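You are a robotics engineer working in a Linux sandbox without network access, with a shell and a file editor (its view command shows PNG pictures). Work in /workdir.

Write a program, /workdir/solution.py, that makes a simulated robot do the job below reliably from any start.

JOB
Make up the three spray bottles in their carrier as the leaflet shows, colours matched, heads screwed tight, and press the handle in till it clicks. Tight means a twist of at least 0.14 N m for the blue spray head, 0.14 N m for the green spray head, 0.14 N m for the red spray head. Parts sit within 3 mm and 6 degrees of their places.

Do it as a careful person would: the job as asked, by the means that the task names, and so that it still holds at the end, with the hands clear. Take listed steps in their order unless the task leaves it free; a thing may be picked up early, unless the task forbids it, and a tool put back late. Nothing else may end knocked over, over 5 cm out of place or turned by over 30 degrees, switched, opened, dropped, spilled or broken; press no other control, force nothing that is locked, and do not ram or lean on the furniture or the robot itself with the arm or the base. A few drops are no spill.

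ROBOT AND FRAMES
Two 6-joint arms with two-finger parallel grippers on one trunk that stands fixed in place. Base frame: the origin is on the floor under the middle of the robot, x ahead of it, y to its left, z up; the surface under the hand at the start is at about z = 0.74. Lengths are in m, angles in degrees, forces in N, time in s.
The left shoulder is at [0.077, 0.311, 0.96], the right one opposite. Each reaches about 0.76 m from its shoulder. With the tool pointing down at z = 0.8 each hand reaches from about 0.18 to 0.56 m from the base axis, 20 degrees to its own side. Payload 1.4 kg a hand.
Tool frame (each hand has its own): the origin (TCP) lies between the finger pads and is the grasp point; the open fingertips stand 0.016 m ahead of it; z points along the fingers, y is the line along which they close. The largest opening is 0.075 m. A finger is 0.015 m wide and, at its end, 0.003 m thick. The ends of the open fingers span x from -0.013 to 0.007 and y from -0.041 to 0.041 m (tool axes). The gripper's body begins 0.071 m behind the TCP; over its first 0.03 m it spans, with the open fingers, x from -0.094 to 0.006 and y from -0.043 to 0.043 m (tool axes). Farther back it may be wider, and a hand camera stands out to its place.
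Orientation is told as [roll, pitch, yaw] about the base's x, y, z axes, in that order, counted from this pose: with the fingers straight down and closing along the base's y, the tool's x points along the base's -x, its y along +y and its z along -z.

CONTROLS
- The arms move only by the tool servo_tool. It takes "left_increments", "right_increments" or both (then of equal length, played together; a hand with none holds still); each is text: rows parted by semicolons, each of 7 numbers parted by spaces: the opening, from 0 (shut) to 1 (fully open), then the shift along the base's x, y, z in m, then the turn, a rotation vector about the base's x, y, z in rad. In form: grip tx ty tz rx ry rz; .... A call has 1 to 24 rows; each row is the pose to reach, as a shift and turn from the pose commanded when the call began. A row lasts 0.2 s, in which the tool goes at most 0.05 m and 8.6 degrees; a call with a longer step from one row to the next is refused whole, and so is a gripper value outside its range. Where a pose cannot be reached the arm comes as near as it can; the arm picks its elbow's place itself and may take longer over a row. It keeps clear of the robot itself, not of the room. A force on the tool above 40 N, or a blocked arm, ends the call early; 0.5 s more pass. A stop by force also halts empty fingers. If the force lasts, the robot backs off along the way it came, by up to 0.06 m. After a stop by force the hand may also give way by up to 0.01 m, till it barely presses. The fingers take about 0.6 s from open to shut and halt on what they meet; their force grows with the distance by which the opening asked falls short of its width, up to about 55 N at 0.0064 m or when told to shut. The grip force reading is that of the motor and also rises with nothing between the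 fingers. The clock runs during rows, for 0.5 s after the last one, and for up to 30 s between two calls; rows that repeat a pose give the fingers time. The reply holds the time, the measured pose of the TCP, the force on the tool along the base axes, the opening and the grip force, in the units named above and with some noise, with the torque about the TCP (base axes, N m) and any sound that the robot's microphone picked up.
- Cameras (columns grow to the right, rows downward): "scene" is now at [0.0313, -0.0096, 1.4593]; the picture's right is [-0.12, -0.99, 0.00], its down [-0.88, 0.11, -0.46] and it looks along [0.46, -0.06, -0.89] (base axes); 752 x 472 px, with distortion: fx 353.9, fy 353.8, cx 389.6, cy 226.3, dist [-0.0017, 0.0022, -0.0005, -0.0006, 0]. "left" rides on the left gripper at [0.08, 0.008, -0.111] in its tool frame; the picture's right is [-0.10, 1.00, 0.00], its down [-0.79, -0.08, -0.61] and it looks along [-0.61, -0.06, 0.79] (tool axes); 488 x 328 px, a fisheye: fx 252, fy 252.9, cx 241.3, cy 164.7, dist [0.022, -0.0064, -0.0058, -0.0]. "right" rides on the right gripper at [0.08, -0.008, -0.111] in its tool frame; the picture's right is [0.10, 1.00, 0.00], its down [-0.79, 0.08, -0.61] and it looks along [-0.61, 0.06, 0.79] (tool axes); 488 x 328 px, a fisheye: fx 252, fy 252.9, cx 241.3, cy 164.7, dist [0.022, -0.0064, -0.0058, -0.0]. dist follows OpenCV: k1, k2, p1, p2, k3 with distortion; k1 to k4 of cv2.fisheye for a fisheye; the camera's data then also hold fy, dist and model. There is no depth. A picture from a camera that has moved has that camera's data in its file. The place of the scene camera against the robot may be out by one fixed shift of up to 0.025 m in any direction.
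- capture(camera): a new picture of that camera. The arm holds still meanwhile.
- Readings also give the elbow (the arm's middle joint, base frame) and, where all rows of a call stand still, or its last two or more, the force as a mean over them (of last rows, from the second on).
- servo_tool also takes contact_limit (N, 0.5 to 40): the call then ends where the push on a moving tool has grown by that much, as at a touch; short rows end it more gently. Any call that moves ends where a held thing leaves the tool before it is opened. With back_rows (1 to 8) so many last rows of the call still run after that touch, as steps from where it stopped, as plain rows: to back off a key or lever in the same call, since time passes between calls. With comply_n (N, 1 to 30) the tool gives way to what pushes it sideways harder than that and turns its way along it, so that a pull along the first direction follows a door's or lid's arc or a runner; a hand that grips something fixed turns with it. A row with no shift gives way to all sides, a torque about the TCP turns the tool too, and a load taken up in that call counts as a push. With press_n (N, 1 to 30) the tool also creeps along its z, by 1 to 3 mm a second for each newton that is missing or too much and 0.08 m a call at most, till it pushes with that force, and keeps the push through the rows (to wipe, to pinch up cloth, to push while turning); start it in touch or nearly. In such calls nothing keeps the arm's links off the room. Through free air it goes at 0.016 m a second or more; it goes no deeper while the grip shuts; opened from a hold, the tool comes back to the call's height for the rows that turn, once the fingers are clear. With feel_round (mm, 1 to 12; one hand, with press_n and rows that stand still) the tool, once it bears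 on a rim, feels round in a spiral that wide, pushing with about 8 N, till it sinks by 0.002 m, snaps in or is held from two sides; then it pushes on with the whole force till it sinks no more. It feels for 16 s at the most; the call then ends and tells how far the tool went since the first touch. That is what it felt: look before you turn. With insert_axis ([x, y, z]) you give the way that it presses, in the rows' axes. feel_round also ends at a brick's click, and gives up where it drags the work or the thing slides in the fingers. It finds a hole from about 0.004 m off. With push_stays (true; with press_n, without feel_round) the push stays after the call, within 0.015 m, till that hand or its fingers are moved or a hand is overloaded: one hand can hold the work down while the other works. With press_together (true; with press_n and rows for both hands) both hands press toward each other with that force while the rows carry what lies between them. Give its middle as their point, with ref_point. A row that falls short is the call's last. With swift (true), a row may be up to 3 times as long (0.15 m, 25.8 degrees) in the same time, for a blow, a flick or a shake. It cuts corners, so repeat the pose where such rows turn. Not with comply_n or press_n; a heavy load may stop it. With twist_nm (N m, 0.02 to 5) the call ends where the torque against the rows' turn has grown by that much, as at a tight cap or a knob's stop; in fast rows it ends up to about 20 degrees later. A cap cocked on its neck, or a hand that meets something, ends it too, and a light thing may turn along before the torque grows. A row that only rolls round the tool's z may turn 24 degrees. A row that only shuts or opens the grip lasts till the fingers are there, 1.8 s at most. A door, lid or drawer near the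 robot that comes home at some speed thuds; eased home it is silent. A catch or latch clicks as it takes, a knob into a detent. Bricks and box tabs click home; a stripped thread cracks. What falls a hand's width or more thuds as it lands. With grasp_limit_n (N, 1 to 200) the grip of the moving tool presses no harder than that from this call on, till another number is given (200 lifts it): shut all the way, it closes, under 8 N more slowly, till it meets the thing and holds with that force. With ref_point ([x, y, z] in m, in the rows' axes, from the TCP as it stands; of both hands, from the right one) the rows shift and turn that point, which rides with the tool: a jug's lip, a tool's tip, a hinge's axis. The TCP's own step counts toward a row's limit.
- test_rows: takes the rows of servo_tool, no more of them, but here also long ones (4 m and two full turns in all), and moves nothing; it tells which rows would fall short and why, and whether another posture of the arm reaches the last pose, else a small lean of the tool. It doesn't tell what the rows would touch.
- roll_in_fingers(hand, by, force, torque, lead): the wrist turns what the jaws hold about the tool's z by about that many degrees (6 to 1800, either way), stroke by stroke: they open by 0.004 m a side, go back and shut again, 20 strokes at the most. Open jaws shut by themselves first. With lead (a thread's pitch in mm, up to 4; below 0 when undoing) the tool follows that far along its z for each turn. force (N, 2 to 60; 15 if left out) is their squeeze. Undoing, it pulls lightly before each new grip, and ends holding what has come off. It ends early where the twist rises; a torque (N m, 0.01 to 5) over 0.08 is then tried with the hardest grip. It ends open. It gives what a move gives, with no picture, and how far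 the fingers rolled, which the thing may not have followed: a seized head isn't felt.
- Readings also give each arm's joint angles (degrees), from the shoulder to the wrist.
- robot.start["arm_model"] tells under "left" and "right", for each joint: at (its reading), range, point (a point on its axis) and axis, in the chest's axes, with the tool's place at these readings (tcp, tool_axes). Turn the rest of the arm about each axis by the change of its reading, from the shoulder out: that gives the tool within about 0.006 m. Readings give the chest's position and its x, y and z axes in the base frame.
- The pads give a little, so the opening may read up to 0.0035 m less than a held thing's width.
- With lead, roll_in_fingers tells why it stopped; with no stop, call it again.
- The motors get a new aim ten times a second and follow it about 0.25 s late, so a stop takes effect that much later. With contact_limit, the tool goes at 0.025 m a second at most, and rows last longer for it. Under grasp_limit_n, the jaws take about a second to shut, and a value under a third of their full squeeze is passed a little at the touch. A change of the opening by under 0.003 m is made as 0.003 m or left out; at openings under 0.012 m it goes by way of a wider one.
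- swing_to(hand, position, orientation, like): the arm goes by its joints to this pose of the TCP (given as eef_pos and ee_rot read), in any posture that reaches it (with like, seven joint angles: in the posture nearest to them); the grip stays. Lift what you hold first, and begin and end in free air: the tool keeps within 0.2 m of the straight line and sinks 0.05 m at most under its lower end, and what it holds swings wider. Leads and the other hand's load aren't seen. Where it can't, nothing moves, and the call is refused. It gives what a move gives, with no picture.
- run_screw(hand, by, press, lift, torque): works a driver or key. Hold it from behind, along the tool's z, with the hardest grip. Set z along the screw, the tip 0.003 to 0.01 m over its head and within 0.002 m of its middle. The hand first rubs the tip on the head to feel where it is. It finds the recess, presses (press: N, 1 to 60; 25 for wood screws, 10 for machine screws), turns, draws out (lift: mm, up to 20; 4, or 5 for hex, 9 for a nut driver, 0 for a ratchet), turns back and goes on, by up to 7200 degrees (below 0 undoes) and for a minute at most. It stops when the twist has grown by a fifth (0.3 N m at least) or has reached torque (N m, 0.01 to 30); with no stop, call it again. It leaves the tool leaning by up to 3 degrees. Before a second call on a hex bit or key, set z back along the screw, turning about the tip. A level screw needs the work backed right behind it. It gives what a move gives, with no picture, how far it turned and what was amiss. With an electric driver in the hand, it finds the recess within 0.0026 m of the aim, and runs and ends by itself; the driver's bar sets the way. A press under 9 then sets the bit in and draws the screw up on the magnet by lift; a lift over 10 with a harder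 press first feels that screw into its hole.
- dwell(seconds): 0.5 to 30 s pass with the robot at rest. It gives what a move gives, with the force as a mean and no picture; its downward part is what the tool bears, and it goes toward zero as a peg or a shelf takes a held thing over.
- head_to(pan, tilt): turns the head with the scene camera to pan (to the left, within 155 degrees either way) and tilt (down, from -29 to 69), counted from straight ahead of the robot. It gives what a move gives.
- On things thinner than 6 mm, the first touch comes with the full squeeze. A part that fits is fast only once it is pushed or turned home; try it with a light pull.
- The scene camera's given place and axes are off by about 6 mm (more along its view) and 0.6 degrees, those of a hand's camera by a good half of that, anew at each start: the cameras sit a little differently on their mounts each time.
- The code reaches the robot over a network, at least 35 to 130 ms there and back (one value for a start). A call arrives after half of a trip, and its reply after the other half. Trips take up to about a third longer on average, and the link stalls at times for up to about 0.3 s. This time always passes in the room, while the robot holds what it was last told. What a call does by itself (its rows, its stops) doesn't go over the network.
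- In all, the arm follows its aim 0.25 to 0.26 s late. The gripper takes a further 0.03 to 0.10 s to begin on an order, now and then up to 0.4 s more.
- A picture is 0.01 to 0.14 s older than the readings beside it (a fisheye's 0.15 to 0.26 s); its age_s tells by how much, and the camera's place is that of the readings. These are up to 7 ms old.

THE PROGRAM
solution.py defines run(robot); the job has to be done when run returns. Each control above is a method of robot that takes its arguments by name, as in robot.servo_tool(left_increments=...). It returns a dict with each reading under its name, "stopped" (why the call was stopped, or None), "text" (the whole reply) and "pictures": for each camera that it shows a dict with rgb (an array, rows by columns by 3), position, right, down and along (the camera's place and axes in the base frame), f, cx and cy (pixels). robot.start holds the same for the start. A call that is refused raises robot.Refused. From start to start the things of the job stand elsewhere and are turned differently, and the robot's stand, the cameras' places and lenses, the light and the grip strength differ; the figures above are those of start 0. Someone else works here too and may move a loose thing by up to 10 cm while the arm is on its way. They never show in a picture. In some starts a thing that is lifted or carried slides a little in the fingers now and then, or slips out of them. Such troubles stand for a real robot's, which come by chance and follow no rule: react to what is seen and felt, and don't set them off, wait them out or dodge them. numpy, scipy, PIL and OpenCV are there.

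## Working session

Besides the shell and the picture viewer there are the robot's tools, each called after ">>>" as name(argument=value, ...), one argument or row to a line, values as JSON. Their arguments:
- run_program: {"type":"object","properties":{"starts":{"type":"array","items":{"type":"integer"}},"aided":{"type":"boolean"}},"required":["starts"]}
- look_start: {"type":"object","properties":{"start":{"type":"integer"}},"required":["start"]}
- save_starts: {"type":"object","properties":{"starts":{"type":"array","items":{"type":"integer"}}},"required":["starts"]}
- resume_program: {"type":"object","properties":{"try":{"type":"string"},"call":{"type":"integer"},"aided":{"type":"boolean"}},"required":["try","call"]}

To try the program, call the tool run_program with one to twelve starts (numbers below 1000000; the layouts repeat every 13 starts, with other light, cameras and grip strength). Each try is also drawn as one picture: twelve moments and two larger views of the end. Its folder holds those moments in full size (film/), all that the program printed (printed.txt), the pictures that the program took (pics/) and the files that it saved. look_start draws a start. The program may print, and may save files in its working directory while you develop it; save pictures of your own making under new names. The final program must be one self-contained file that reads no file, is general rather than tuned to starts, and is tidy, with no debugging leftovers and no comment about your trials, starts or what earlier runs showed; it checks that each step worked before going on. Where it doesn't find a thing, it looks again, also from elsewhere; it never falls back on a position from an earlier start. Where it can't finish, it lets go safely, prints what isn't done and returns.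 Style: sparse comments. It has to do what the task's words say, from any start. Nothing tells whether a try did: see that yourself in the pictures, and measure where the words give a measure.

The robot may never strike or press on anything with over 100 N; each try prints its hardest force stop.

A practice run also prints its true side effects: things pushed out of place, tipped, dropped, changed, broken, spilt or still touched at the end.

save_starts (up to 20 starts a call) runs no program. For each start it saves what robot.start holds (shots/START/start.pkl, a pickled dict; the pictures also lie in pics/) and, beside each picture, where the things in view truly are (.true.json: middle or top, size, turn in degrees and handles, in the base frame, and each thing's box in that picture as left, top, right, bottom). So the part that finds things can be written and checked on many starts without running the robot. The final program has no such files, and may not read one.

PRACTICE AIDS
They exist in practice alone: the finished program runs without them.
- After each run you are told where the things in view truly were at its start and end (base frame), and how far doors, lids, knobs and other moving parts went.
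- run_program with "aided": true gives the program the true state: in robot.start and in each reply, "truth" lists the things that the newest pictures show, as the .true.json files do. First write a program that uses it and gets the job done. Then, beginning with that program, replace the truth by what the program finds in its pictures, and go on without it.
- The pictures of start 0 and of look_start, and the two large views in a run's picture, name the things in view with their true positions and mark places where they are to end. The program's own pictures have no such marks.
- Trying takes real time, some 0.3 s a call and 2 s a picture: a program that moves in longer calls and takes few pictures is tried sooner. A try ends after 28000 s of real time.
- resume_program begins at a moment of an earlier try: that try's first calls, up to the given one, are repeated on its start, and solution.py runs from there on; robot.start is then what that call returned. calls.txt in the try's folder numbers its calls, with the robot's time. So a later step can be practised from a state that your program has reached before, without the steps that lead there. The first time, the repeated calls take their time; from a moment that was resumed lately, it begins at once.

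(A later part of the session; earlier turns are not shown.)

>>> run_program(
  starts=[91,92,93,96,98,99,101,102,107,108,116,126],
  aided=false,
)

```text
start 91: the program ran to its end; ended at 1753 s after 788 calls; force stops 0; side effects: none; picture: runs/052_start91/film.png
truly, at the start (base frame, m): bottle carrier middle [0.358, -0.072, 0.769], turned -1.0 degrees; blue spray bottle middle [0.436, 0.234, 0.815], turned 29.0 degrees; blue neck ring middle [0.386, 0.336, 0.752], turned -22.0 degrees; dip tube middle [0.522, 0.25, 0.823], turned -90.0 degrees; green spray bottle middle [0.462, 0.326, 0.815], turned 34.0 degrees; green neck ring middle [0.623, 0.241, 0.754], turned 153.0 degrees; dip tube middle [0.522, 0.19, 0.822], turned -90.0 degrees; red spray bottle middle [0.437, 0.11, 0.815], turned -91.0 degrees; red neck ring middle [0.322, 0.192, 0.754], turned -90.0 degrees; dip tube middle [0.522, 0.13, 0.822], turned -90.0 degrees; blue spray head middle [0.333, -0.5, 0.754], turned 170.0 degrees; green spray head middle [0.517, 0.005, 0.763], turned 120.0 degrees; red spray head middle [0.434, -0.447, 0.763], turned -98.0 degrees; carrying handle middle [0.517, -0.28, 0.864], turned -90.0 degrees; drying rack middle [0.372, -0.315, 0.759], turned -90.0 degrees; brown carton right bottom flap middle [0.334, 0.62, 0.744], turned to -0.0 degrees (shut 90.0, open 0.0)
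truly, at the end (base frame, m): bottle carrier middle [0.358, -0.072, 0.769], turned -1.0 degrees; blue spray bottle middle [0.36, -0.014, 0.82], turned -179.0 degrees; blue neck ring middle [0.36, -0.014, 0.864], turned 59.0 degrees; green spray bottle middle [0.306, -0.099, 0.82], turned -104.0 degrees; green neck ring middle [0.306, -0.099, 0.864], turned 42.0 degrees; red spray bottle middle [0.409, -0.102, 0.82], turned -11.0 degrees; red neck ring middle [0.408, -0.102, 0.864], turned 20.0 degrees; blue spray head middle [0.36, -0.003, 0.905], turned -91.0 degrees; green spray head middle [0.297, -0.104, 0.905], turned 29.0 degrees; red spray head middle [0.418, -0.108, 0.905], turned 150.0 degrees; carrying handle middle [0.358, -0.072, 0.87], turned -1.0 degrees; brown carton right bottom flap middle [0.334, 0.62, 0.744], turned to -0.0 degrees (shut 90.0, open 0.0); brown carton back bottom flap middle [0.33, 0.655, 0.751], turned to 0.0 degrees (shut 90.0, open 0.0); drying rack middle [0.372, -0.315, 0.759], turned -90.0 degrees; brown carton right wall middle [0.419, 0.62, 0.744], turned to 2.0 degrees (shut 90.0, open 0.0); brown carton back wall middle [0.419, 0.655, 0.751], turned to 178.0 degrees (shut 90.0, open 0.0)
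truly, parts that move: brown carton right bottom flap turns from 90 (shut) to 0 (open) degrees: -0 at the start, -0 to -0 on the way, -0 at the end; brown carton back bottom flap turns from 90 (shut) to 0 (open) degrees: 0 at the start, 0 to 0 on the way, 0 at the end; brown carton right wall turns from 90 (shut) to 0 (open) degrees: 2 at the start, 2 to 2 on the way, 2 at the end; brown carton back wall turns from 90 (shut) to 0 (open) degrees: 178 at the start, 178 to 178 on the way, 178 at the end
Done.

start 92: the program ran to its end; ended at 1824 s after 855 calls; force stops 0; side effects: none; picture: runs/052_start92/film.png
truly, at the start (base frame, m): bottle carrier middle [0.413, -0.015, 0.769], turned 11.0 degrees; blue spray bottle middle [0.402, 0.227, 0.815], turned -111.0 degrees; blue neck ring middle [0.349, 0.368, 0.753], turned 149.0 degrees; dip tube middle [0.581, 0.281, 0.822], turned -90.0 degrees; green spray bottle middle [0.507, 0.35, 0.815], turned -136.0 degrees; green neck ring middle [0.329, 0.179, 0.754], turned -89.0 degrees; dip tube middle [0.581, 0.221, 0.822], turned -90.0 degrees; red spray bottle middle [0.465, 0.142, 0.815], turned 0.0 degrees; red neck ring middle [0.383, 0.301, 0.754], turned -92.0 degrees; dip tube middle [0.58, 0.161, 0.822], turned -90.0 degrees; blue spray head middle [0.411, -0.404, 0.766], turned -91.0 degrees; green spray head middle [0.469, -0.178, 0.766], turned 49.0 degrees; red spray head middle [0.506, -0.368, 0.763], turned -111.0 degrees; carrying handle middle [0.573, -0.248, 0.864], turned -90.0 degrees; drying rack middle [0.428, -0.283, 0.759], turned -90.0 degrees; tube stand middle [0.581, 0.222, 0.771], turned -90.0 degrees
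truly, at the end (base frame, m): bottle carrier middle [0.413, -0.014, 0.769], turned 11.0 degrees; blue spray bottle middle [0.402, 0.044, 0.82], turned -123.0 degrees; blue neck ring middle [0.401, 0.043, 0.864], turned 57.0 degrees; green spray bottle middle [0.37, -0.052, 0.82], turned -49.0 degrees; green neck ring middle [0.37, -0.052, 0.864], turned 42.0 degrees; red spray bottle middle [0.469, -0.032, 0.82], turned 118.0 degrees; red neck ring middle [0.469, -0.031, 0.864], turned -50.0 degrees; blue spray head middle [0.4, 0.054, 0.905], turned -78.0 degrees; green spray head middle [0.361, -0.059, 0.905], turned 41.0 degrees; red spray head middle [0.479, -0.036, 0.905], turned 161.0 degrees; carrying handle middle [0.413, -0.014, 0.87], turned -169.0 degrees; brown carton right bottom flap middle [0.384, 0.67, 0.744], turned to -0.0 degrees (shut 90.0, open 0.0); brown carton back bottom flap middle [0.38, 0.705, 0.751], turned to 0.0 degrees (shut 90.0, open 0.0); drying rack middle [0.428, -0.283, 0.759], turned -90.0 degrees; brown carton right wall middle [0.469, 0.67, 0.744], turned to 2.0 degrees (shut 90.0, open 0.0)
truly, parts that move: brown carton right bottom flap turns from 90 (shut) to 0 (open) degrees: -0 at the start, -0 to -0 on the way, -0 at the end; brown carton back bottom flap turns from 90 (shut) to 0 (open) degrees: 0 at the start, 0 to 0 on the way, 0 at the end; brown carton right wall turns from 90 (shut) to 0 (open) degrees: 2 at the start, 2 to 2 on the way, 2 at the end
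Done.

start 93: the program ran to its end; ended at 1751 s after 842 calls; force stops 0; side effects: none; picture: runs/052_start93/film.png
truly, at the start (base frame, m): bottle carrier middle [0.394, 0.008, 0.769], turned -88.0 degrees; blue spray bottle middle [0.336, 0.415, 0.815], turned 97.0 degrees; blue neck ring middle [0.333, 0.314, 0.754], turned -27.0 degrees; dip tube middle [0.527, 0.339, 0.823], turned -90.0 degrees; green spray bottle middle [0.613, 0.348, 0.815], turned 100.0 degrees; green neck ring middle [0.346, 0.241, 0.754], turned 35.0 degrees; dip tube middle [0.528, 0.279, 0.822], turned -90.0 degrees; red spray bottle middle [0.439, 0.161, 0.815], turned -44.0 degrees; red neck ring middle [0.466, 0.429, 0.752], turned -109.0 degrees; dip tube middle [0.528, 0.219, 0.822], turned -90.0 degrees; blue spray head middle [0.416, -0.274, 0.768], turned 86.0 degrees; green spray head middle [0.37, -0.152, 0.791], turned 0.0 degrees; red spray head middle [0.353, -0.373, 0.761], turned -45.0 degrees; carrying handle middle [0.526, -0.191, 0.864], turned -90.0 degrees; drying rack middle [0.381, -0.227, 0.759], turned -90.0 degrees; brown carton right bottom flap middle [0.334, 0.72, 0.744], turned to -0.0 degrees (shut 90.0, open 0.0)
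truly, at the end (base frame, m): bottle carrier middle [0.394, 0.008, 0.769], turned -88.0 degrees; blue spray bottle middle [0.452, 0.01, 0.82], turned -19.0 degrees; blue neck ring middle [0.452, 0.01, 0.864], turned 136.0 degrees; green spray bottle middle [0.364, 0.057, 0.82], turned -102.0 degrees; green neck ring middle [0.364, 0.057, 0.864], turned -143.0 degrees; red spray bottle middle [0.367, -0.042, 0.82], turned -5.0 degrees; red neck ring middle [0.366, -0.043, 0.864], turned 176.0 degrees; blue spray head middle [0.463, 0.011, 0.905], turned -177.0 degrees; green spray head middle [0.358, 0.066, 0.905], turned -58.0 degrees; red spray head middle [0.362, -0.052, 0.905], turned 62.0 degrees; carrying handle middle [0.394, 0.008, 0.87], turned -88.0 degrees; brown carton right bottom flap middle [0.334, 0.72, 0.744], turned to -0.0 degrees (shut 90.0, open 0.0); brown carton back bottom flap middle [0.33, 0.755, 0.751], turned to 0.0 degrees (shut 90.0, open 0.0); storage label middle [0.567, 0.525, 0.815], turned -90.0 degrees; drying rack middle [0.381, -0.227, 0.759], turned -90.0 degrees; brown carton right wall middle [0.419, 0.72, 0.744], turned to 2.0 degrees (shut 90.0, open 0.0)
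truly, parts that move: brown carton right bottom flap turns from 90 (shut) to 0 (open) degrees: -0 at the start, -0 to -0 on the way, -0 at the end; brown carton back bottom flap turns from 90 (shut) to 0 (open) degrees: 0 at the start, 0 to 0 on the way, 0 at the end; brown carton right wall turns from 90 (shut) to 0 (open) degrees: 2 at the start, 2 to 2 on the way, 2 at the end; brown carton back wall turns from 90 (shut) to 0 (open) degrees: 178 at the start, 178 to 178 on the way, 178 at the end
Done.

start 96: the program ran to its end; ended at 1887 s after 902 calls; force stops 0; side effects: none; picture: runs/052_start96/film.png
truly, at the start (base frame, m): bottle carrier middle [0.423, -0.111, 0.769], turned -90.0 degrees; blue spray bottle middle [0.621, 0.206, 0.815], turned 19.0 degrees; blue neck ring middle [0.288, 0.262, 0.754], turned -115.0 degrees; dip tube middle [0.535, 0.198, 0.822], turned -90.0 degrees; green spray bottle middle [0.313, 0.115, 0.815], turned -155.0 degrees; green neck ring middle [0.301, 0.044, 0.754], turned -169.0 degrees; dip tube middle [0.534, 0.138, 0.822], turned -90.0 degrees; red spray bottle middle [0.439, 0.098, 0.815], turned -21.0 degrees; red neck ring middle [0.281, -0.047, 0.754], turned -164.0 degrees; dip tube middle [0.534, 0.078, 0.822], turned -90.0 degrees; blue spray head middle [0.481, -0.451, 0.763], turned 28.0 degrees; green spray head middle [0.429, -0.278, 0.768], turned 64.0 degrees; red spray head middle [0.354, -0.381, 0.771], turned -132.0 degrees; carrying handle middle [0.526, -0.332, 0.864], turned -90.0 degrees; drying rack middle [0.381, -0.366, 0.759], turned -90.0 degrees; tube stand middle [0.534, 0.138, 0.771], turned -90.0 degrees
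truly, at the end (base frame, m): bottle carrier middle [0.423, -0.112, 0.769], turned -91.0 degrees; blue spray bottle middle [0.481, -0.112, 0.82], turned -101.0 degrees; blue neck ring middle [0.482, -0.112, 0.864], turned 38.0 degrees; green spray bottle middle [0.395, -0.062, 0.82], turned 88.0 degrees; green neck ring middle [0.395, -0.061, 0.864], turned 81.0 degrees; red spray bottle middle [0.393, -0.161, 0.82], turned 152.0 degrees; red neck ring middle [0.392, -0.162, 0.864], turned -58.0 degrees; blue spray head middle [0.492, -0.112, 0.905], turned -180.0 degrees; green spray head middle [0.39, -0.052, 0.905], turned -60.0 degrees; red spray head middle [0.387, -0.17, 0.905], turned 61.0 degrees; carrying handle middle [0.423, -0.112, 0.87], turned -90.0 degrees; brown carton right bottom flap middle [0.334, 0.57, 0.744], turned to -0.0 degrees (shut 90.0, open 0.0); brown carton back bottom flap middle [0.33, 0.605, 0.751], turned to 0.0 degrees (shut 90.0, open 0.0); drying rack middle [0.381, -0.366, 0.759], turned -90.0 degrees; brown carton right wall middle [0.419, 0.57, 0.744], turned to 2.0 degrees (shut 90.0, open 0.0); brown carton back wall middle [0.419, 0.605, 0.751], turned to 178.0 degrees (shut 90.0, open 0.0)
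truly, parts that move: brown carton right bottom flap turns from 90 (shut) to 0 (open) degrees: -0 at the start, -0 to -0 on the way, -0 at the end; brown carton back bottom flap turns from 90 (shut) to 0 (open) degrees: 0 at the start, 0 to 0 on the way, 0 at the end; brown carton right wall turns from 90 (shut) to 0 (open) degrees: 2 at the start, 2 to 2 on the way, 2 at the end; brown carton back wall turns from 90 (shut) to 0 (open) degrees: 178 at the start, 178 to 178 on the way, 178 at the end
Trying again: the dip tube 2 has turned in the fingers.
Trying again: the dip tube 2 has turned in the fingers.
Done.

start 98: the program ran to its end; ended at 1752 s after 833 calls; force stops 0; side effects: none; picture: runs/052_start98/film.png
truly, at the start (base frame, m): bottle carrier middle [0.468, -0.198, 0.769], turned 94.0 degrees; blue spray bottle middle [0.377, -0.021, 0.815], turned 164.0 degrees; blue neck ring middle [0.495, 0.151, 0.754], turned 142.0 degrees; dip tube middle [0.525, 0.085, 0.822], turned -90.0 degrees; green spray bottle middle [0.361, 0.259, 0.766], turned -177.0 degrees; green neck ring middle [0.307, -0.234, 0.754], turned -114.0 degrees; dip tube middle [0.525, 0.025, 0.822], turned -90.0 degrees; red spray bottle middle [0.285, 0.153, 0.815], turned -75.0 degrees; red neck ring middle [0.273, 0.03, 0.754], turned -50.0 degrees; dip tube middle [0.525, -0.035, 0.822], turned -90.0 degrees; blue spray head middle [0.307, -0.391, 0.763], turned -145.0 degrees; green spray head middle [0.389, -0.386, 0.774], turned 83.0 degrees; red spray head middle [0.392, -0.516, 0.772], turned 90.0 degrees; carrying handle middle [0.522, -0.444, 0.864], turned -90.0 degrees; brown carton right bottom flap middle [0.334, 0.47, 0.744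], turned to -0.0 degrees (shut 90.0, open 0.0); brown carton back bottom flap middle [0.33, 0.505, 0.751], turned to 0.0 degrees (shut 90.0, open 0.0)
truly, at the end (base frame, m): bottle carrier middle [0.468, -0.198, 0.769], turned 94.0 degrees; blue spray bottle middle [0.411, -0.201, 0.82], turned -72.0 degrees; blue neck ring middle [0.411, -0.201, 0.864], turned -85.0 degrees; green spray bottle middle [0.501, -0.246, 0.82], turned -134.0 degrees; green neck ring middle [0.5, -0.247, 0.864], turned 0.0 degrees; red spray bottle middle [0.494, -0.145, 0.82], turned 145.0 degrees; red neck ring middle [0.494, -0.145, 0.864], turned -145.0 degrees; blue spray head middle [0.4, -0.202, 0.905], turned 4.0 degrees; green spray head middle [0.507, -0.255, 0.905], turned 124.0 degrees; red spray head middle [0.499, -0.135, 0.905], turned -115.0 degrees; carrying handle middle [0.468, -0.198, 0.87], turned -87.0 degrees; brown carton back bottom flap middle [0.33, 0.505, 0.751], turned to 0.0 degrees (shut 90.0, open 0.0); brown carton right bottom flap middle [0.334, 0.47, 0.744], turned to -0.0 degrees (shut 90.0, open 0.0); drying rack middle [0.377, -0.48, 0.759], turned -90.0 degrees; brown carton back wall middle [0.419, 0.505, 0.751], turned to 178.0 degrees (shut 90.0, open 0.0); brown carton front bottom flap middle [0.33, 0.655, 0.742], turned to 0.0 degrees (shut 90.0, open 0.0)
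truly, parts that move: brown carton right bottom flap turns from 90 (shut) to 0 (open) degrees: -0 at the start, -0 to -0 on the way, -0 at the end; brown carton back bottom flap turns from 90 (shut) to 0 (open) degrees: 0 at the start, 0 to 0 on the way, 0 at the end; brown carton right wall turns from 90 (shut) to 0 (open) degrees: 2 at the start, 2 to 2 on the way, 2 at the end; brown carton back wall turns from 90 (shut) to 0 (open) degrees: 178 at the start, 178 to 178 on the way, 178 at the end; brown carton front bottom flap turns from 90 (shut) to 0 (open) degrees: 0 at the start, 0 to 0 on the way, 0 at the end
Done.

start 99: the program ran to its end; ended at 1803 s after 878 calls; force stops 0; side effects: none; picture: runs/052_start99/film.png
truly, at the start (base frame, m): bottle carrier middle [0.462, -0.16, 0.769], turned -90.0 degrees; blue spray bottle middle [0.474, 0.085, 0.815], turned -75.0 degrees; blue neck ring middle [0.384, 0.185, 0.754], turned -60.0 degrees; dip tube middle [0.572, 0.15, 0.822], turned -90.0 degrees; green spray bottle middle [0.492, 0.169, 0.815], turned -124.0 degrees; green neck ring middle [0.328, -0.075, 0.754], turned -178.0 degrees; dip tube middle [0.572, 0.09, 0.822], turned -90.0 degrees; red spray bottle middle [0.457, 0.01, 0.815], turned 0.0 degrees; red neck ring middle [0.325, 0.088, 0.754], turned -178.0 degrees; dip tube middle [0.572, 0.03, 0.822], turned -90.0 degrees; blue spray head middle [0.356, -0.565, 0.758], turned -34.0 degrees; green spray head middle [0.377, -0.346, 0.767], turned 106.0 degrees; red spray head middle [0.522, -0.492, 0.763], turned 13.0 degrees; carrying handle middle [0.567, -0.38, 0.864], turned -90.0 degrees; brown carton right bottom flap middle [0.384, 0.52, 0.744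], turned to -0.0 degrees (shut 90.0, open 0.0); brown carton back bottom flap middle [0.38, 0.555, 0.751], turned to 0.0 degrees (shut 90.0, open 0.0)
truly, at the end (base frame, m): bottle carrier middle [0.462, -0.16, 0.769], turned -90.0 degrees; blue spray bottle middle [0.52, -0.159, 0.82], turned 152.0 degrees; blue neck ring middle [0.52, -0.159, 0.864], turned 161.0 degrees; green spray bottle middle [0.433, -0.11, 0.82], turned 2.0 degrees; green neck ring middle [0.434, -0.11, 0.864], turned -47.0 degrees; red spray bottle middle [0.433, -0.209, 0.82], turned 60.0 degrees; red neck ring middle [0.433, -0.209, 0.864], turned -110.0 degrees; blue spray head middle [0.531, -0.159, 0.905], turned -178.0 degrees; green spray head middle [0.428, -0.101, 0.905], turned -60.0 degrees; red spray head middle [0.427, -0.219, 0.905], turned 60.0 degrees; carrying handle middle [0.462, -0.16, 0.87], turned -90.0 degrees; brown carton back bottom flap middle [0.38, 0.555, 0.751], turned to 0.0 degrees (shut 90.0, open 0.0); brown carton right bottom flap middle [0.384, 0.52, 0.744], turned to -0.0 degrees (shut 90.0, open 0.0); drying rack middle [0.422, -0.415, 0.759], turned -90.0 degrees; brown carton back wall middle [0.469, 0.555, 0.751], turned to 178.0 degrees (shut 90.0, open 0.0); brown carton right wall middle [0.469, 0.52, 0.744], turned to 2.0 degrees (shut 90.0, open 0.0)
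truly, parts that move: brown carton right bottom flap turns from 90 (shut) to 0 (open) degrees: -0 at the start, -0 to -0 on the way, -0 at the end; brown carton back bottom flap turns from 90 (shut) to 0 (open) degrees: 0 at the start, 0 to 0 on the way, 0 at the end; brown carton right wall turns from 90 (shut) to 0 (open) degrees: 2 at the start, 2 to 2 on the way, 2 at the end; brown carton back wall turns from 90 (shut) to 0 (open) degrees: 178 at the start, 178 to 178 on the way, 178 at the end
Done.

start 101: the program ran to its end; ended at 1876 s after 912 calls; force stops 0; side effects: none; picture: runs/052_start101/film.png
truly, at the start (base frame, m): bottle carrier middle [0.433, -0.149, 0.769], turned -13.0 degrees; blue spray bottle middle [0.595, 0.188, 0.815], turned -59.0 degrees; blue neck ring middle [0.592, 0.115, 0.754], turned -18.0 degrees; dip tube middle [0.513, 0.143, 0.822], turned -92.0 degrees; green spray bottle middle [0.431, 0.165, 0.815], turned -8.0 degrees; green neck ring middle [0.255, -0.023, 0.754], turned 68.0 degrees; dip tube middle [0.511, 0.083, 0.822], turned -92.0 degrees; red spray bottle middle [0.439, 0.02, 0.815], turned -173.0 degrees; red neck ring middle [0.364, 0.018, 0.754], turned 2.0 degrees; dip tube middle [0.508, 0.023, 0.822], turned -92.0 degrees; blue spray head middle [0.412, -0.513, 0.763], turned -104.0 degrees; green spray head middle [0.5, -0.475, 0.763], turned -172.0 degrees; red spray head middle [0.394, -0.393, 0.767], turned -89.0 degrees; carrying handle middle [0.489, -0.386, 0.864], turned -92.0 degrees; brown carton right bottom flap middle [0.284, 0.52, 0.744], turned to -0.0 degrees (shut 90.0, open 0.0); brown carton back bottom flap middle [0.28, 0.555, 0.751], turned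 to 0.0 degrees (shut 90.0, open 0.0)
truly, at the end (base frame, m): bottle carrier middle [0.433, -0.149, 0.769], turned -14.0 degrees; blue spray bottle middle [0.447, -0.092, 0.82], turned -68.0 degrees; blue neck ring middle [0.447, -0.092, 0.864], turned -27.0 degrees; green spray bottle middle [0.377, -0.165, 0.82], turned -87.0 degrees; green neck ring middle [0.376, -0.165, 0.864], turned 35.0 degrees; red spray bottle middle [0.476, -0.188, 0.82], turned -35.0 degrees; red neck ring middle [0.476, -0.188, 0.864], turned 128.0 degrees; blue spray head middle [0.449, -0.081, 0.905], turned -103.0 degrees; green spray head middle [0.367, -0.168, 0.905], turned 17.0 degrees; red spray head middle [0.484, -0.196, 0.905], turned 137.0 degrees; carrying handle middle [0.433, -0.149, 0.87], turned -14.0 degrees; brown carton back bottom flap middle [0.28, 0.555, 0.751], turned to 0.0 degrees (shut 90.0, open 0.0); brown carton right bottom flap middle [0.284, 0.52, 0.744], turned to -0.0 degrees (shut 90.0, open 0.0); drying rack middle [0.343, -0.416, 0.759], turned -92.0 degrees; brown carton right wall middle [0.369, 0.52, 0.744], turned to 2.0 degrees (shut 90.0, open 0.0); brown carton back wall middle [0.369, 0.555, 0.751], turned to 178.0 degrees (shut 90.0, open 0.0)
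truly, parts that move: brown carton right bottom flap turns from 90 (shut) to 0 (open) degrees: -0 at the start, -0 to -0 on the way, -0 at the end; brown carton back bottom flap turns from 90 (shut) to 0 (open) degrees: 0 at the start, 0 to 0 on the way, 0 at the end; brown carton right wall turns from 90 (shut) to 0 (open) degrees: 2 at the start, 2 to 2 on the way, 2 at the end; brown carton back wall turns from 90 (shut) to 0 (open) degrees: 178 at the start, 178 to 178 on the way, 178 at the end
Trying again: the blue ring has moved.
Trying again: the right arm has no free way.
Trying again: the green bottle is not seen where it should be.
Trying again: the green bottle is not seen where it should be.
Trying again: the green bottle is not seen where it should be.
Done.

start 102: the program ran to its end; ended at 1907 s after 909 calls; force stops 0; side effects: none; picture: runs/052_start102/film.png
truly, at the start (base frame, m): bottle carrier middle [0.462, -0.06, 0.769], turned -90.0 degrees; blue spray bottle middle [0.392, 0.201, 0.815], turned -172.0 degrees; blue neck ring middle [0.332, 0.277, 0.754], turned 6.0 degrees; dip tube middle [0.572, 0.25, 0.822], turned -90.0 degrees; green spray bottle middle [0.477, 0.248, 0.815], turned -119.0 degrees; green neck ring middle [0.372, 0.072, 0.754], turned -89.0 degrees; dip tube middle [0.572, 0.19, 0.822], turned -90.0 degrees; red spray bottle middle [0.457, 0.11, 0.815], turned 0.0 degrees; red neck ring middle [0.539, 0.322, 0.754], turned 166.0 degrees; dip tube middle [0.572, 0.13, 0.822], turned -90.0 degrees; blue spray head middle [0.51, -0.437, 0.763], turned 140.0 degrees; green spray head middle [0.454, -0.199, 0.765], turned 71.0 degrees; red spray head middle [0.341, -0.337, 0.764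], turned 24.0 degrees; carrying handle middle [0.567, -0.28, 0.864], turned -90.0 degrees; brown carton right bottom flap middle [0.384, 0.62, 0.744], turned to -0.0 degrees (shut 90.0, open 0.0); drying rack middle [0.422, -0.315, 0.759], turned -90.0 degrees
truly, at the end (base frame, m): bottle carrier middle [0.46, -0.061, 0.769], turned -90.0 degrees; blue spray bottle middle [0.518, -0.061, 0.82], turned 32.0 degrees; blue neck ring middle [0.518, -0.06, 0.864], turned -62.0 degrees; green spray bottle middle [0.431, -0.01, 0.82], turned 155.0 degrees; green neck ring middle [0.431, -0.011, 0.864], turned 153.0 degrees; red spray bottle middle [0.431, -0.11, 0.82], turned 18.0 degrees; red neck ring middle [0.431, -0.111, 0.864], turned -144.0 degrees; blue spray head middle [0.529, -0.061, 0.905], turned 180.0 degrees; green spray head middle [0.425, -0.001, 0.905], turned -58.0 degrees; red spray head middle [0.426, -0.12, 0.905], turned 61.0 degrees; carrying handle middle [0.46, -0.061, 0.87], turned -90.0 degrees; brown carton right bottom flap middle [0.384, 0.62, 0.744], turned to -0.0 degrees (shut 90.0, open 0.0); brown carton back bottom flap middle [0.38, 0.655, 0.751], turned to 0.0 degrees (shut 90.0, open 0.0); drying rack middle [0.422, -0.315, 0.759], turned -90.0 degrees; brown carton right wall middle [0.469, 0.62, 0.744], turned to 2.0 degrees (shut 90.0, open 0.0); brown carton back wall middle [0.469, 0.655, 0.751], turned to 178.0 degrees (shut 90.0, open 0.0)
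truly, parts that move: brown carton right bottom flap turns from 90 (shut) to 0 (open) degrees: -0 at the start, -0 to -0 on the way, -0 at the end; brown carton back bottom flap turns from 90 (shut) to 0 (open) degrees: 0 at the start, 0 to 0 on the way, 0 at the end; brown carton right wall turns from 90 (shut) to 0 (open) degrees: 2 at the start, 2 to 2 on the way, 2 at the end; brown carton back wall turns from 90 (shut) to 0 (open) degrees: 178 at the start, 178 to 178 on the way, 178 at the end
Done.

start 107: the program ran to its end; ended at 2168 s after 1028 calls; force stops 0; side effects: none; picture: runs/052_start107/film.png
truly, at the start (base frame, m): bottle carrier middle [0.439, 0.004, 0.769], turned 98.0 degrees; blue spray bottle middle [0.407, 0.243, 0.815], turned 0.0 degrees; blue neck ring middle [0.322, 0.314, 0.754], turned -90.0 degrees; dip tube middle [0.522, 0.3, 0.822], turned -90.0 degrees; green spray bottle middle [0.381, 0.467, 0.765], turned -3.0 degrees; green neck ring middle [0.595, 0.276, 0.754], turned -167.0 degrees; dip tube middle [0.522, 0.24, 0.822], turned -90.0 degrees; red spray bottle middle [0.432, 0.47, 0.765], turned 177.0 degrees; red neck ring middle [0.322, 0.242, 0.754], turned -90.0 degrees; dip tube middle [0.522, 0.18, 0.822], turned -90.0 degrees; blue spray head middle [0.4, -0.417, 0.759], turned -118.0 degrees; green spray head middle [0.401, -0.217, 0.768], turned -47.0 degrees; red spray head middle [0.529, -0.346, 0.763], turned 94.0 degrees; carrying handle middle [0.517, -0.23, 0.864], turned -90.0 degrees; drying rack middle [0.372, -0.265, 0.759], turned -90.0 degrees; brown carton right bottom flap middle [0.334, 0.67, 0.744], turned to -0.0 degrees (shut 90.0, open 0.0)
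truly, at the end (base frame, m): bottle carrier middle [0.439, 0.004, 0.769], turned 98.0 degrees; blue spray bottle middle [0.382, -0.003, 0.82], turned 77.0 degrees; blue neck ring middle [0.382, -0.003, 0.864], turned -60.0 degrees; green spray bottle middle [0.476, -0.042, 0.82], turned -106.0 degrees; green neck ring middle [0.476, -0.042, 0.864], turned -117.0 degrees; red spray bottle middle [0.461, 0.059, 0.82], turned 65.0 degrees; red neck ring middle [0.461, 0.058, 0.864], turned -89.0 degrees; blue spray head middle [0.372, -0.005, 0.905], turned 9.0 degrees; green spray head middle [0.483, -0.05, 0.905], turned 130.0 degrees; red spray head middle [0.465, 0.069, 0.905], turned -112.0 degrees; carrying handle middle [0.439, 0.004, 0.87], turned -82.0 degrees; brown carton right bottom flap middle [0.334, 0.67, 0.744], turned to -0.0 degrees (shut 90.0, open 0.0); brown carton back bottom flap middle [0.33, 0.705, 0.751], turned to 0.0 degrees (shut 90.0, open 0.0); drying rack middle [0.372, -0.265, 0.759], turned -90.0 degrees; brown carton right wall middle [0.419, 0.67, 0.744], turned to 2.0 degrees (shut 90.0, open 0.0); brown carton back wall middle [0.419, 0.705, 0.751], turned to 178.0 degrees (shut 90.0, open 0.0)
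truly, parts that move: brown carton right bottom flap turns from 90 (shut) to 0 (open) degrees: -0 at the start, -0 to -0 on the way, -0 at the end; brown carton back bottom flap turns from 90 (shut) to 0 (open) degrees: 0 at the start, 0 to 0 on the way, 0 at the end; brown carton right wall turns from 90 (shut) to 0 (open) degrees: 2 at the start, 2 to 2 on the way, 2 at the end; brown carton back wall turns from 90 (shut) to 0 (open) degrees: 178 at the start, 178 to 178 on the way, 178 at the end
Trying again: the dip tube 1 is not where it was.
Trying again: the dip tube 1 is not where it was.
Trying again: the dip tube 1 is not where it was.
Trying again: the dip tube 1 is not where it was.
Trying again: the dip tube 1 is not where it was.
Trying again: the right arm is held up.
Trying again: the right hand did not get hold of the green head.
Trying again: the right arm is held up.
Trying again: the right arm stopped on its way: right hand out of reach, approached as far as the arm can.
Done.

start 108: the program ran to its end; ended at 1936 s after 929 calls; force stops 0; side effects: none; picture: runs/052_start108/film.png
truly, at the start (base frame, m): bottle carrier middle [0.558, -0.026, 0.769], turned -46.0 degrees; blue spray bottle middle [0.377, 0.151, 0.815], turned 44.0 degrees; blue neck ring middle [0.22, 0.16, 0.754], turned 14.0 degrees; dip tube middle [0.42, 0.272, 0.822], turned -46.0 degrees; green spray bottle middle [0.314, 0.277, 0.815], turned -28.0 degrees; green neck ring middle [0.405, 0.017, 0.754], turned -44.0 degrees; dip tube middle [0.462, 0.229, 0.822], turned -46.0 degrees; red spray bottle middle [0.469, 0.105, 0.815], turned -161.0 degrees; red neck ring middle [0.31, 0.034, 0.754], turned -80.0 degrees; dip tube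 middle [0.504, 0.186, 0.822], turned -46.0 degrees; blue spray head middle [0.702, -0.064, 0.763], turned -136.0 degrees; green spray head middle [0.597, -0.194, 0.763], turned -129.0 degrees; red spray head middle [0.665, -0.301, 0.763], turned -83.0 degrees; carrying handle middle [0.787, -0.11, 0.864], turned -46.0 degrees; tube stand middle [0.461, 0.229, 0.771], turned -46.0 degrees; storage label middle [0.313, 0.419, 0.815], turned -45.0 degrees
truly, at the end (base frame, m): bottle carrier middle [0.408, 0.05, 0.769], turned -54.0 degrees; blue spray bottle middle [0.454, 0.084, 0.82], turned 69.0 degrees; blue neck ring middle [0.453, 0.084, 0.864], turned -20.0 degrees; green spray bottle middle [0.355, 0.074, 0.82], turned -34.0 degrees; green neck ring middle [0.355, 0.075, 0.864], turned 78.0 degrees; red spray bottle middle [0.414, -0.007, 0.82], turned -161.0 degrees; red neck ring middle [0.415, -0.007, 0.864], turned -65.0 degrees; blue spray head middle [0.463, 0.09, 0.905], turned -144.0 degrees; green spray head middle [0.345, 0.078, 0.905], turned -24.0 degrees; red spray head middle [0.415, -0.018, 0.905], turned 97.0 degrees; carrying handle middle [0.408, 0.05, 0.87], turned -54.0 degrees; storage label middle [0.313, 0.419, 0.815], turned -45.0 degrees; washing soda box middle [0.249, 0.553, 0.758], turned 48.0 degrees; label feeder middle [0.331, 0.437, 0.777], turned -45.0 degrees; liner box middle [0.189, 0.613, 0.76], turned 43.0 degrees; brown carton back top flap middle [0.108, 0.539, 0.751], turned to 0.0 degrees (shut 90.0, open 0.0)
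truly, parts that move: brown carton back top flap turns from 90 (shut) to 0 (open) degrees: 0 at the start, 0 to 0 on the way, 0 at the end; brown carton back wall turns from 90 (shut) to 0 (open) degrees: 178 at the start, 178 to 178 on the way, 178 at the end
Done.

start 116: the program ran to its end; ended at 2104 s after 961 calls; force stops 0; side effects: none; picture: runs/052_start116/film.png
truly, at the start (base frame, m): bottle carrier middle [0.512, -0.11, 0.769], turned -90.0 degrees; blue spray bottle middle [0.507, 0.143, 0.815], turned 0.0 degrees; blue neck ring middle [0.421, 0.244, 0.754], turned -99.0 degrees; dip tube middle [0.622, 0.2, 0.822], turned -90.0 degrees; green spray bottle middle [0.492, 0.246, 0.815], turned -161.0 degrees; green neck ring middle [0.369, -0.11, 0.754], turned 179.0 degrees; dip tube middle [0.622, 0.14, 0.822], turned -90.0 degrees; red spray bottle middle [0.471, 0.047, 0.815], turned 87.0 degrees; red neck ring middle [0.582, 0.295, 0.751], turned 39.0 degrees; dip tube middle [0.622, 0.08, 0.822], turned -90.0 degrees; blue spray head middle [0.395, -0.438, 0.763], turned -124.0 degrees; green spray head middle [0.384, -0.325, 0.763], turned 93.0 degrees; red spray head middle [0.501, -0.284, 0.771], turned 58.0 degrees; carrying handle middle [0.617, -0.33, 0.864], turned -90.0 degrees; brown carton right bottom flap middle [0.434, 0.57, 0.744], turned to -0.0 degrees (shut 90.0, open 0.0); brown carton back bottom flap middle [0.43, 0.605, 0.751], turned to 0.0 degrees (shut 90.0, open 0.0)
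truly, at the end (base frame, m): bottle carrier middle [0.452, -0.076, 0.769], turned -102.0 degrees; blue spray bottle middle [0.51, -0.088, 0.82], turned 107.0 degrees; blue neck ring middle [0.511, -0.088, 0.864], turned 15.0 degrees; green spray bottle middle [0.435, -0.02, 0.82], turned 94.0 degrees; green neck ring middle [0.435, -0.02, 0.864], turned 162.0 degrees; red spray bottle middle [0.413, -0.118, 0.82], turned 162.0 degrees; red neck ring middle [0.413, -0.118, 0.864], turned 110.0 degrees; blue spray head middle [0.521, -0.09, 0.905], turned 169.0 degrees; green spray head middle [0.432, -0.01, 0.905], turned -73.0 degrees; red spray head middle [0.406, -0.126, 0.905], turned 50.0 degrees; carrying handle middle [0.452, -0.076, 0.87], turned -102.0 degrees; brown carton right bottom flap middle [0.434, 0.57, 0.744], turned to -0.0 degrees (shut 90.0, open 0.0); brown carton back bottom flap middle [0.43, 0.605, 0.751], turned to 0.0 degrees (shut 90.0, open 0.0); drying rack middle [0.472, -0.365, 0.759], turned -90.0 degrees
truly, parts that move: brown carton right bottom flap turns from 90 (shut) to 0 (open) degrees: -0 at the start, -0 to -0 on the way, -0 at the end; brown carton back bottom flap turns from 90 (shut) to 0 (open) degrees: 0 at the start, 0 to 0 on the way, 0 at the end; brown carton right wall turns from 90 (shut) to 0 (open) degrees: 2 at the start, 2 to 2 on the way, 2 at the end
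Trying again: the blue bottle is not where it was.
Done.

start 126: the program ran to its end; ended at 2065 s after 959 calls; force stops 0; side effects: none; picture: runs/052_start126/film.png
truly, at the start (base frame, m): bottle carrier middle [0.546, -0.034, 0.769], turned -45.0 degrees; blue spray bottle middle [0.38, 0.344, 0.815], turned -130.0 degrees; blue neck ring middle [0.269, 0.133, 0.754], turned -173.0 degrees; dip tube middle [0.405, 0.263, 0.822], turned -45.0 degrees; green spray bottle middle [0.293, 0.235, 0.815], turned -149.0 degrees; green neck ring middle [0.391, 0.018, 0.754], turned 12.0 degrees; dip tube middle [0.447, 0.22, 0.822], turned -45.0 degrees; red spray bottle middle [0.374, 0.125, 0.815], turned 87.0 degrees; red neck ring middle [0.43, 0.079, 0.754], turned 52.0 degrees; dip tube middle [0.489, 0.178, 0.822], turned -45.0 degrees; blue spray head middle [0.788, -0.276, 0.768], turned 51.0 degrees; green spray head middle [0.573, -0.239, 0.763], turned 117.0 degrees; red spray head middle [0.69, -0.25, 0.791], turned 45.0 degrees; carrying handle middle [0.776, -0.115, 0.864], turned -45.0 degrees; storage label middle [0.313, 0.419, 0.815], turned -45.0 degrees; label feeder middle [0.331, 0.437, 0.777], turned -45.0 degrees
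truly, at the end (base frame, m): bottle carrier middle [0.39, 0.042, 0.769], turned -58.0 degrees; blue spray bottle middle [0.44, 0.073, 0.82], turned 160.0 degrees; blue neck ring middle [0.441, 0.072, 0.864], turned 69.0 degrees; green spray bottle middle [0.339, 0.07, 0.82], turned -134.0 degrees; green neck ring middle [0.339, 0.069, 0.864], turned -87.0 degrees; red spray bottle middle [0.393, -0.016, 0.82], turned -57.0 degrees; red neck ring middle [0.393, -0.015, 0.864], turned -93.0 degrees; blue spray head middle [0.45, 0.079, 0.905], turned -147.0 degrees; green spray head middle [0.329, 0.075, 0.905], turned -28.0 degrees; red spray head middle [0.393, -0.027, 0.905], turned 92.0 degrees; carrying handle middle [0.39, 0.042, 0.87], turned -59.0 degrees; storage label middle [0.313, 0.419, 0.815], turned -45.0 degrees; washing soda box middle [0.249, 0.553, 0.758], turned 48.0 degrees; label feeder middle [0.331, 0.437, 0.777], turned -45.0 degrees; brown carton right top flap middle [0.13, 0.512, 0.744], turned to -0.0 degrees (shut 90.0, open 0.0); brown carton back top flap middle [0.108, 0.539, 0.751], turned to 0.0 degrees (shut 90.0, open 0.0)
truly, parts that move: brown carton right top flap turns from 90 (shut) to 0 (open) degrees: -0 at the start, -0 to -0 on the way, -0 at the end; brown carton back top flap turns from 90 (shut) to 0 (open) degrees: 0 at the start, 0 to 0 on the way, 0 at the end; brown carton back wall turns from 90 (shut) to 0 (open) degrees: 178 at the start, 178 to 178 on the way, 178 at the end
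Trying again: the right arm stopped on its way: stopped in row 6 (right hand): the held thing left the tool; the commanded pose is now the measured one.
Left for later: the blue head is hard to get at.
Trying again: the right arm stopped on its way: stopped in row 12 (right hand): the held thing left the tool; the commanded pose is now the measured one.
Done.
```

```bash
cd /workdir; cmp dev/sol.py solution.py && echo same; cp -r dev/src dev/src_052; ls runs/052_start107 runs/052_start107/film; cat runs/052_start107/printed.txt; wc -l runs/052_start107/calls.txt; ls runs/052_start107/pics | wc -l
```

```text
same
runs/052_start107:
calls.txt
film
film.png
pics
printed.txt
solution.py

runs/052_start107/film:
00_0s.png
01_163s.png
02_393s.png
03_641s.png
04_703s.png
05_1084s.png
06_1286s.png
07_1466s.png
08_1570s.png
09_2119s.png
10_2138s.png
11_2168s.png
Trying again: the dip tube 1 is not where it was.
Trying again: the dip tube 1 is not where it was.
Trying again: the dip tube 1 is not where it was.
Trying again: the dip tube 1 is not where it was.
Trying again: the dip tube 1 is not where it was.
Trying again: the right arm is held up.
Trying again: the right hand did not get hold of the green head.
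Trying again: the right arm is held up.
Trying again: the right arm stopped on its way: right hand out of reach, approached as far as the arm can.
Done.
1028 runs/052_start107/calls.txt
576
```

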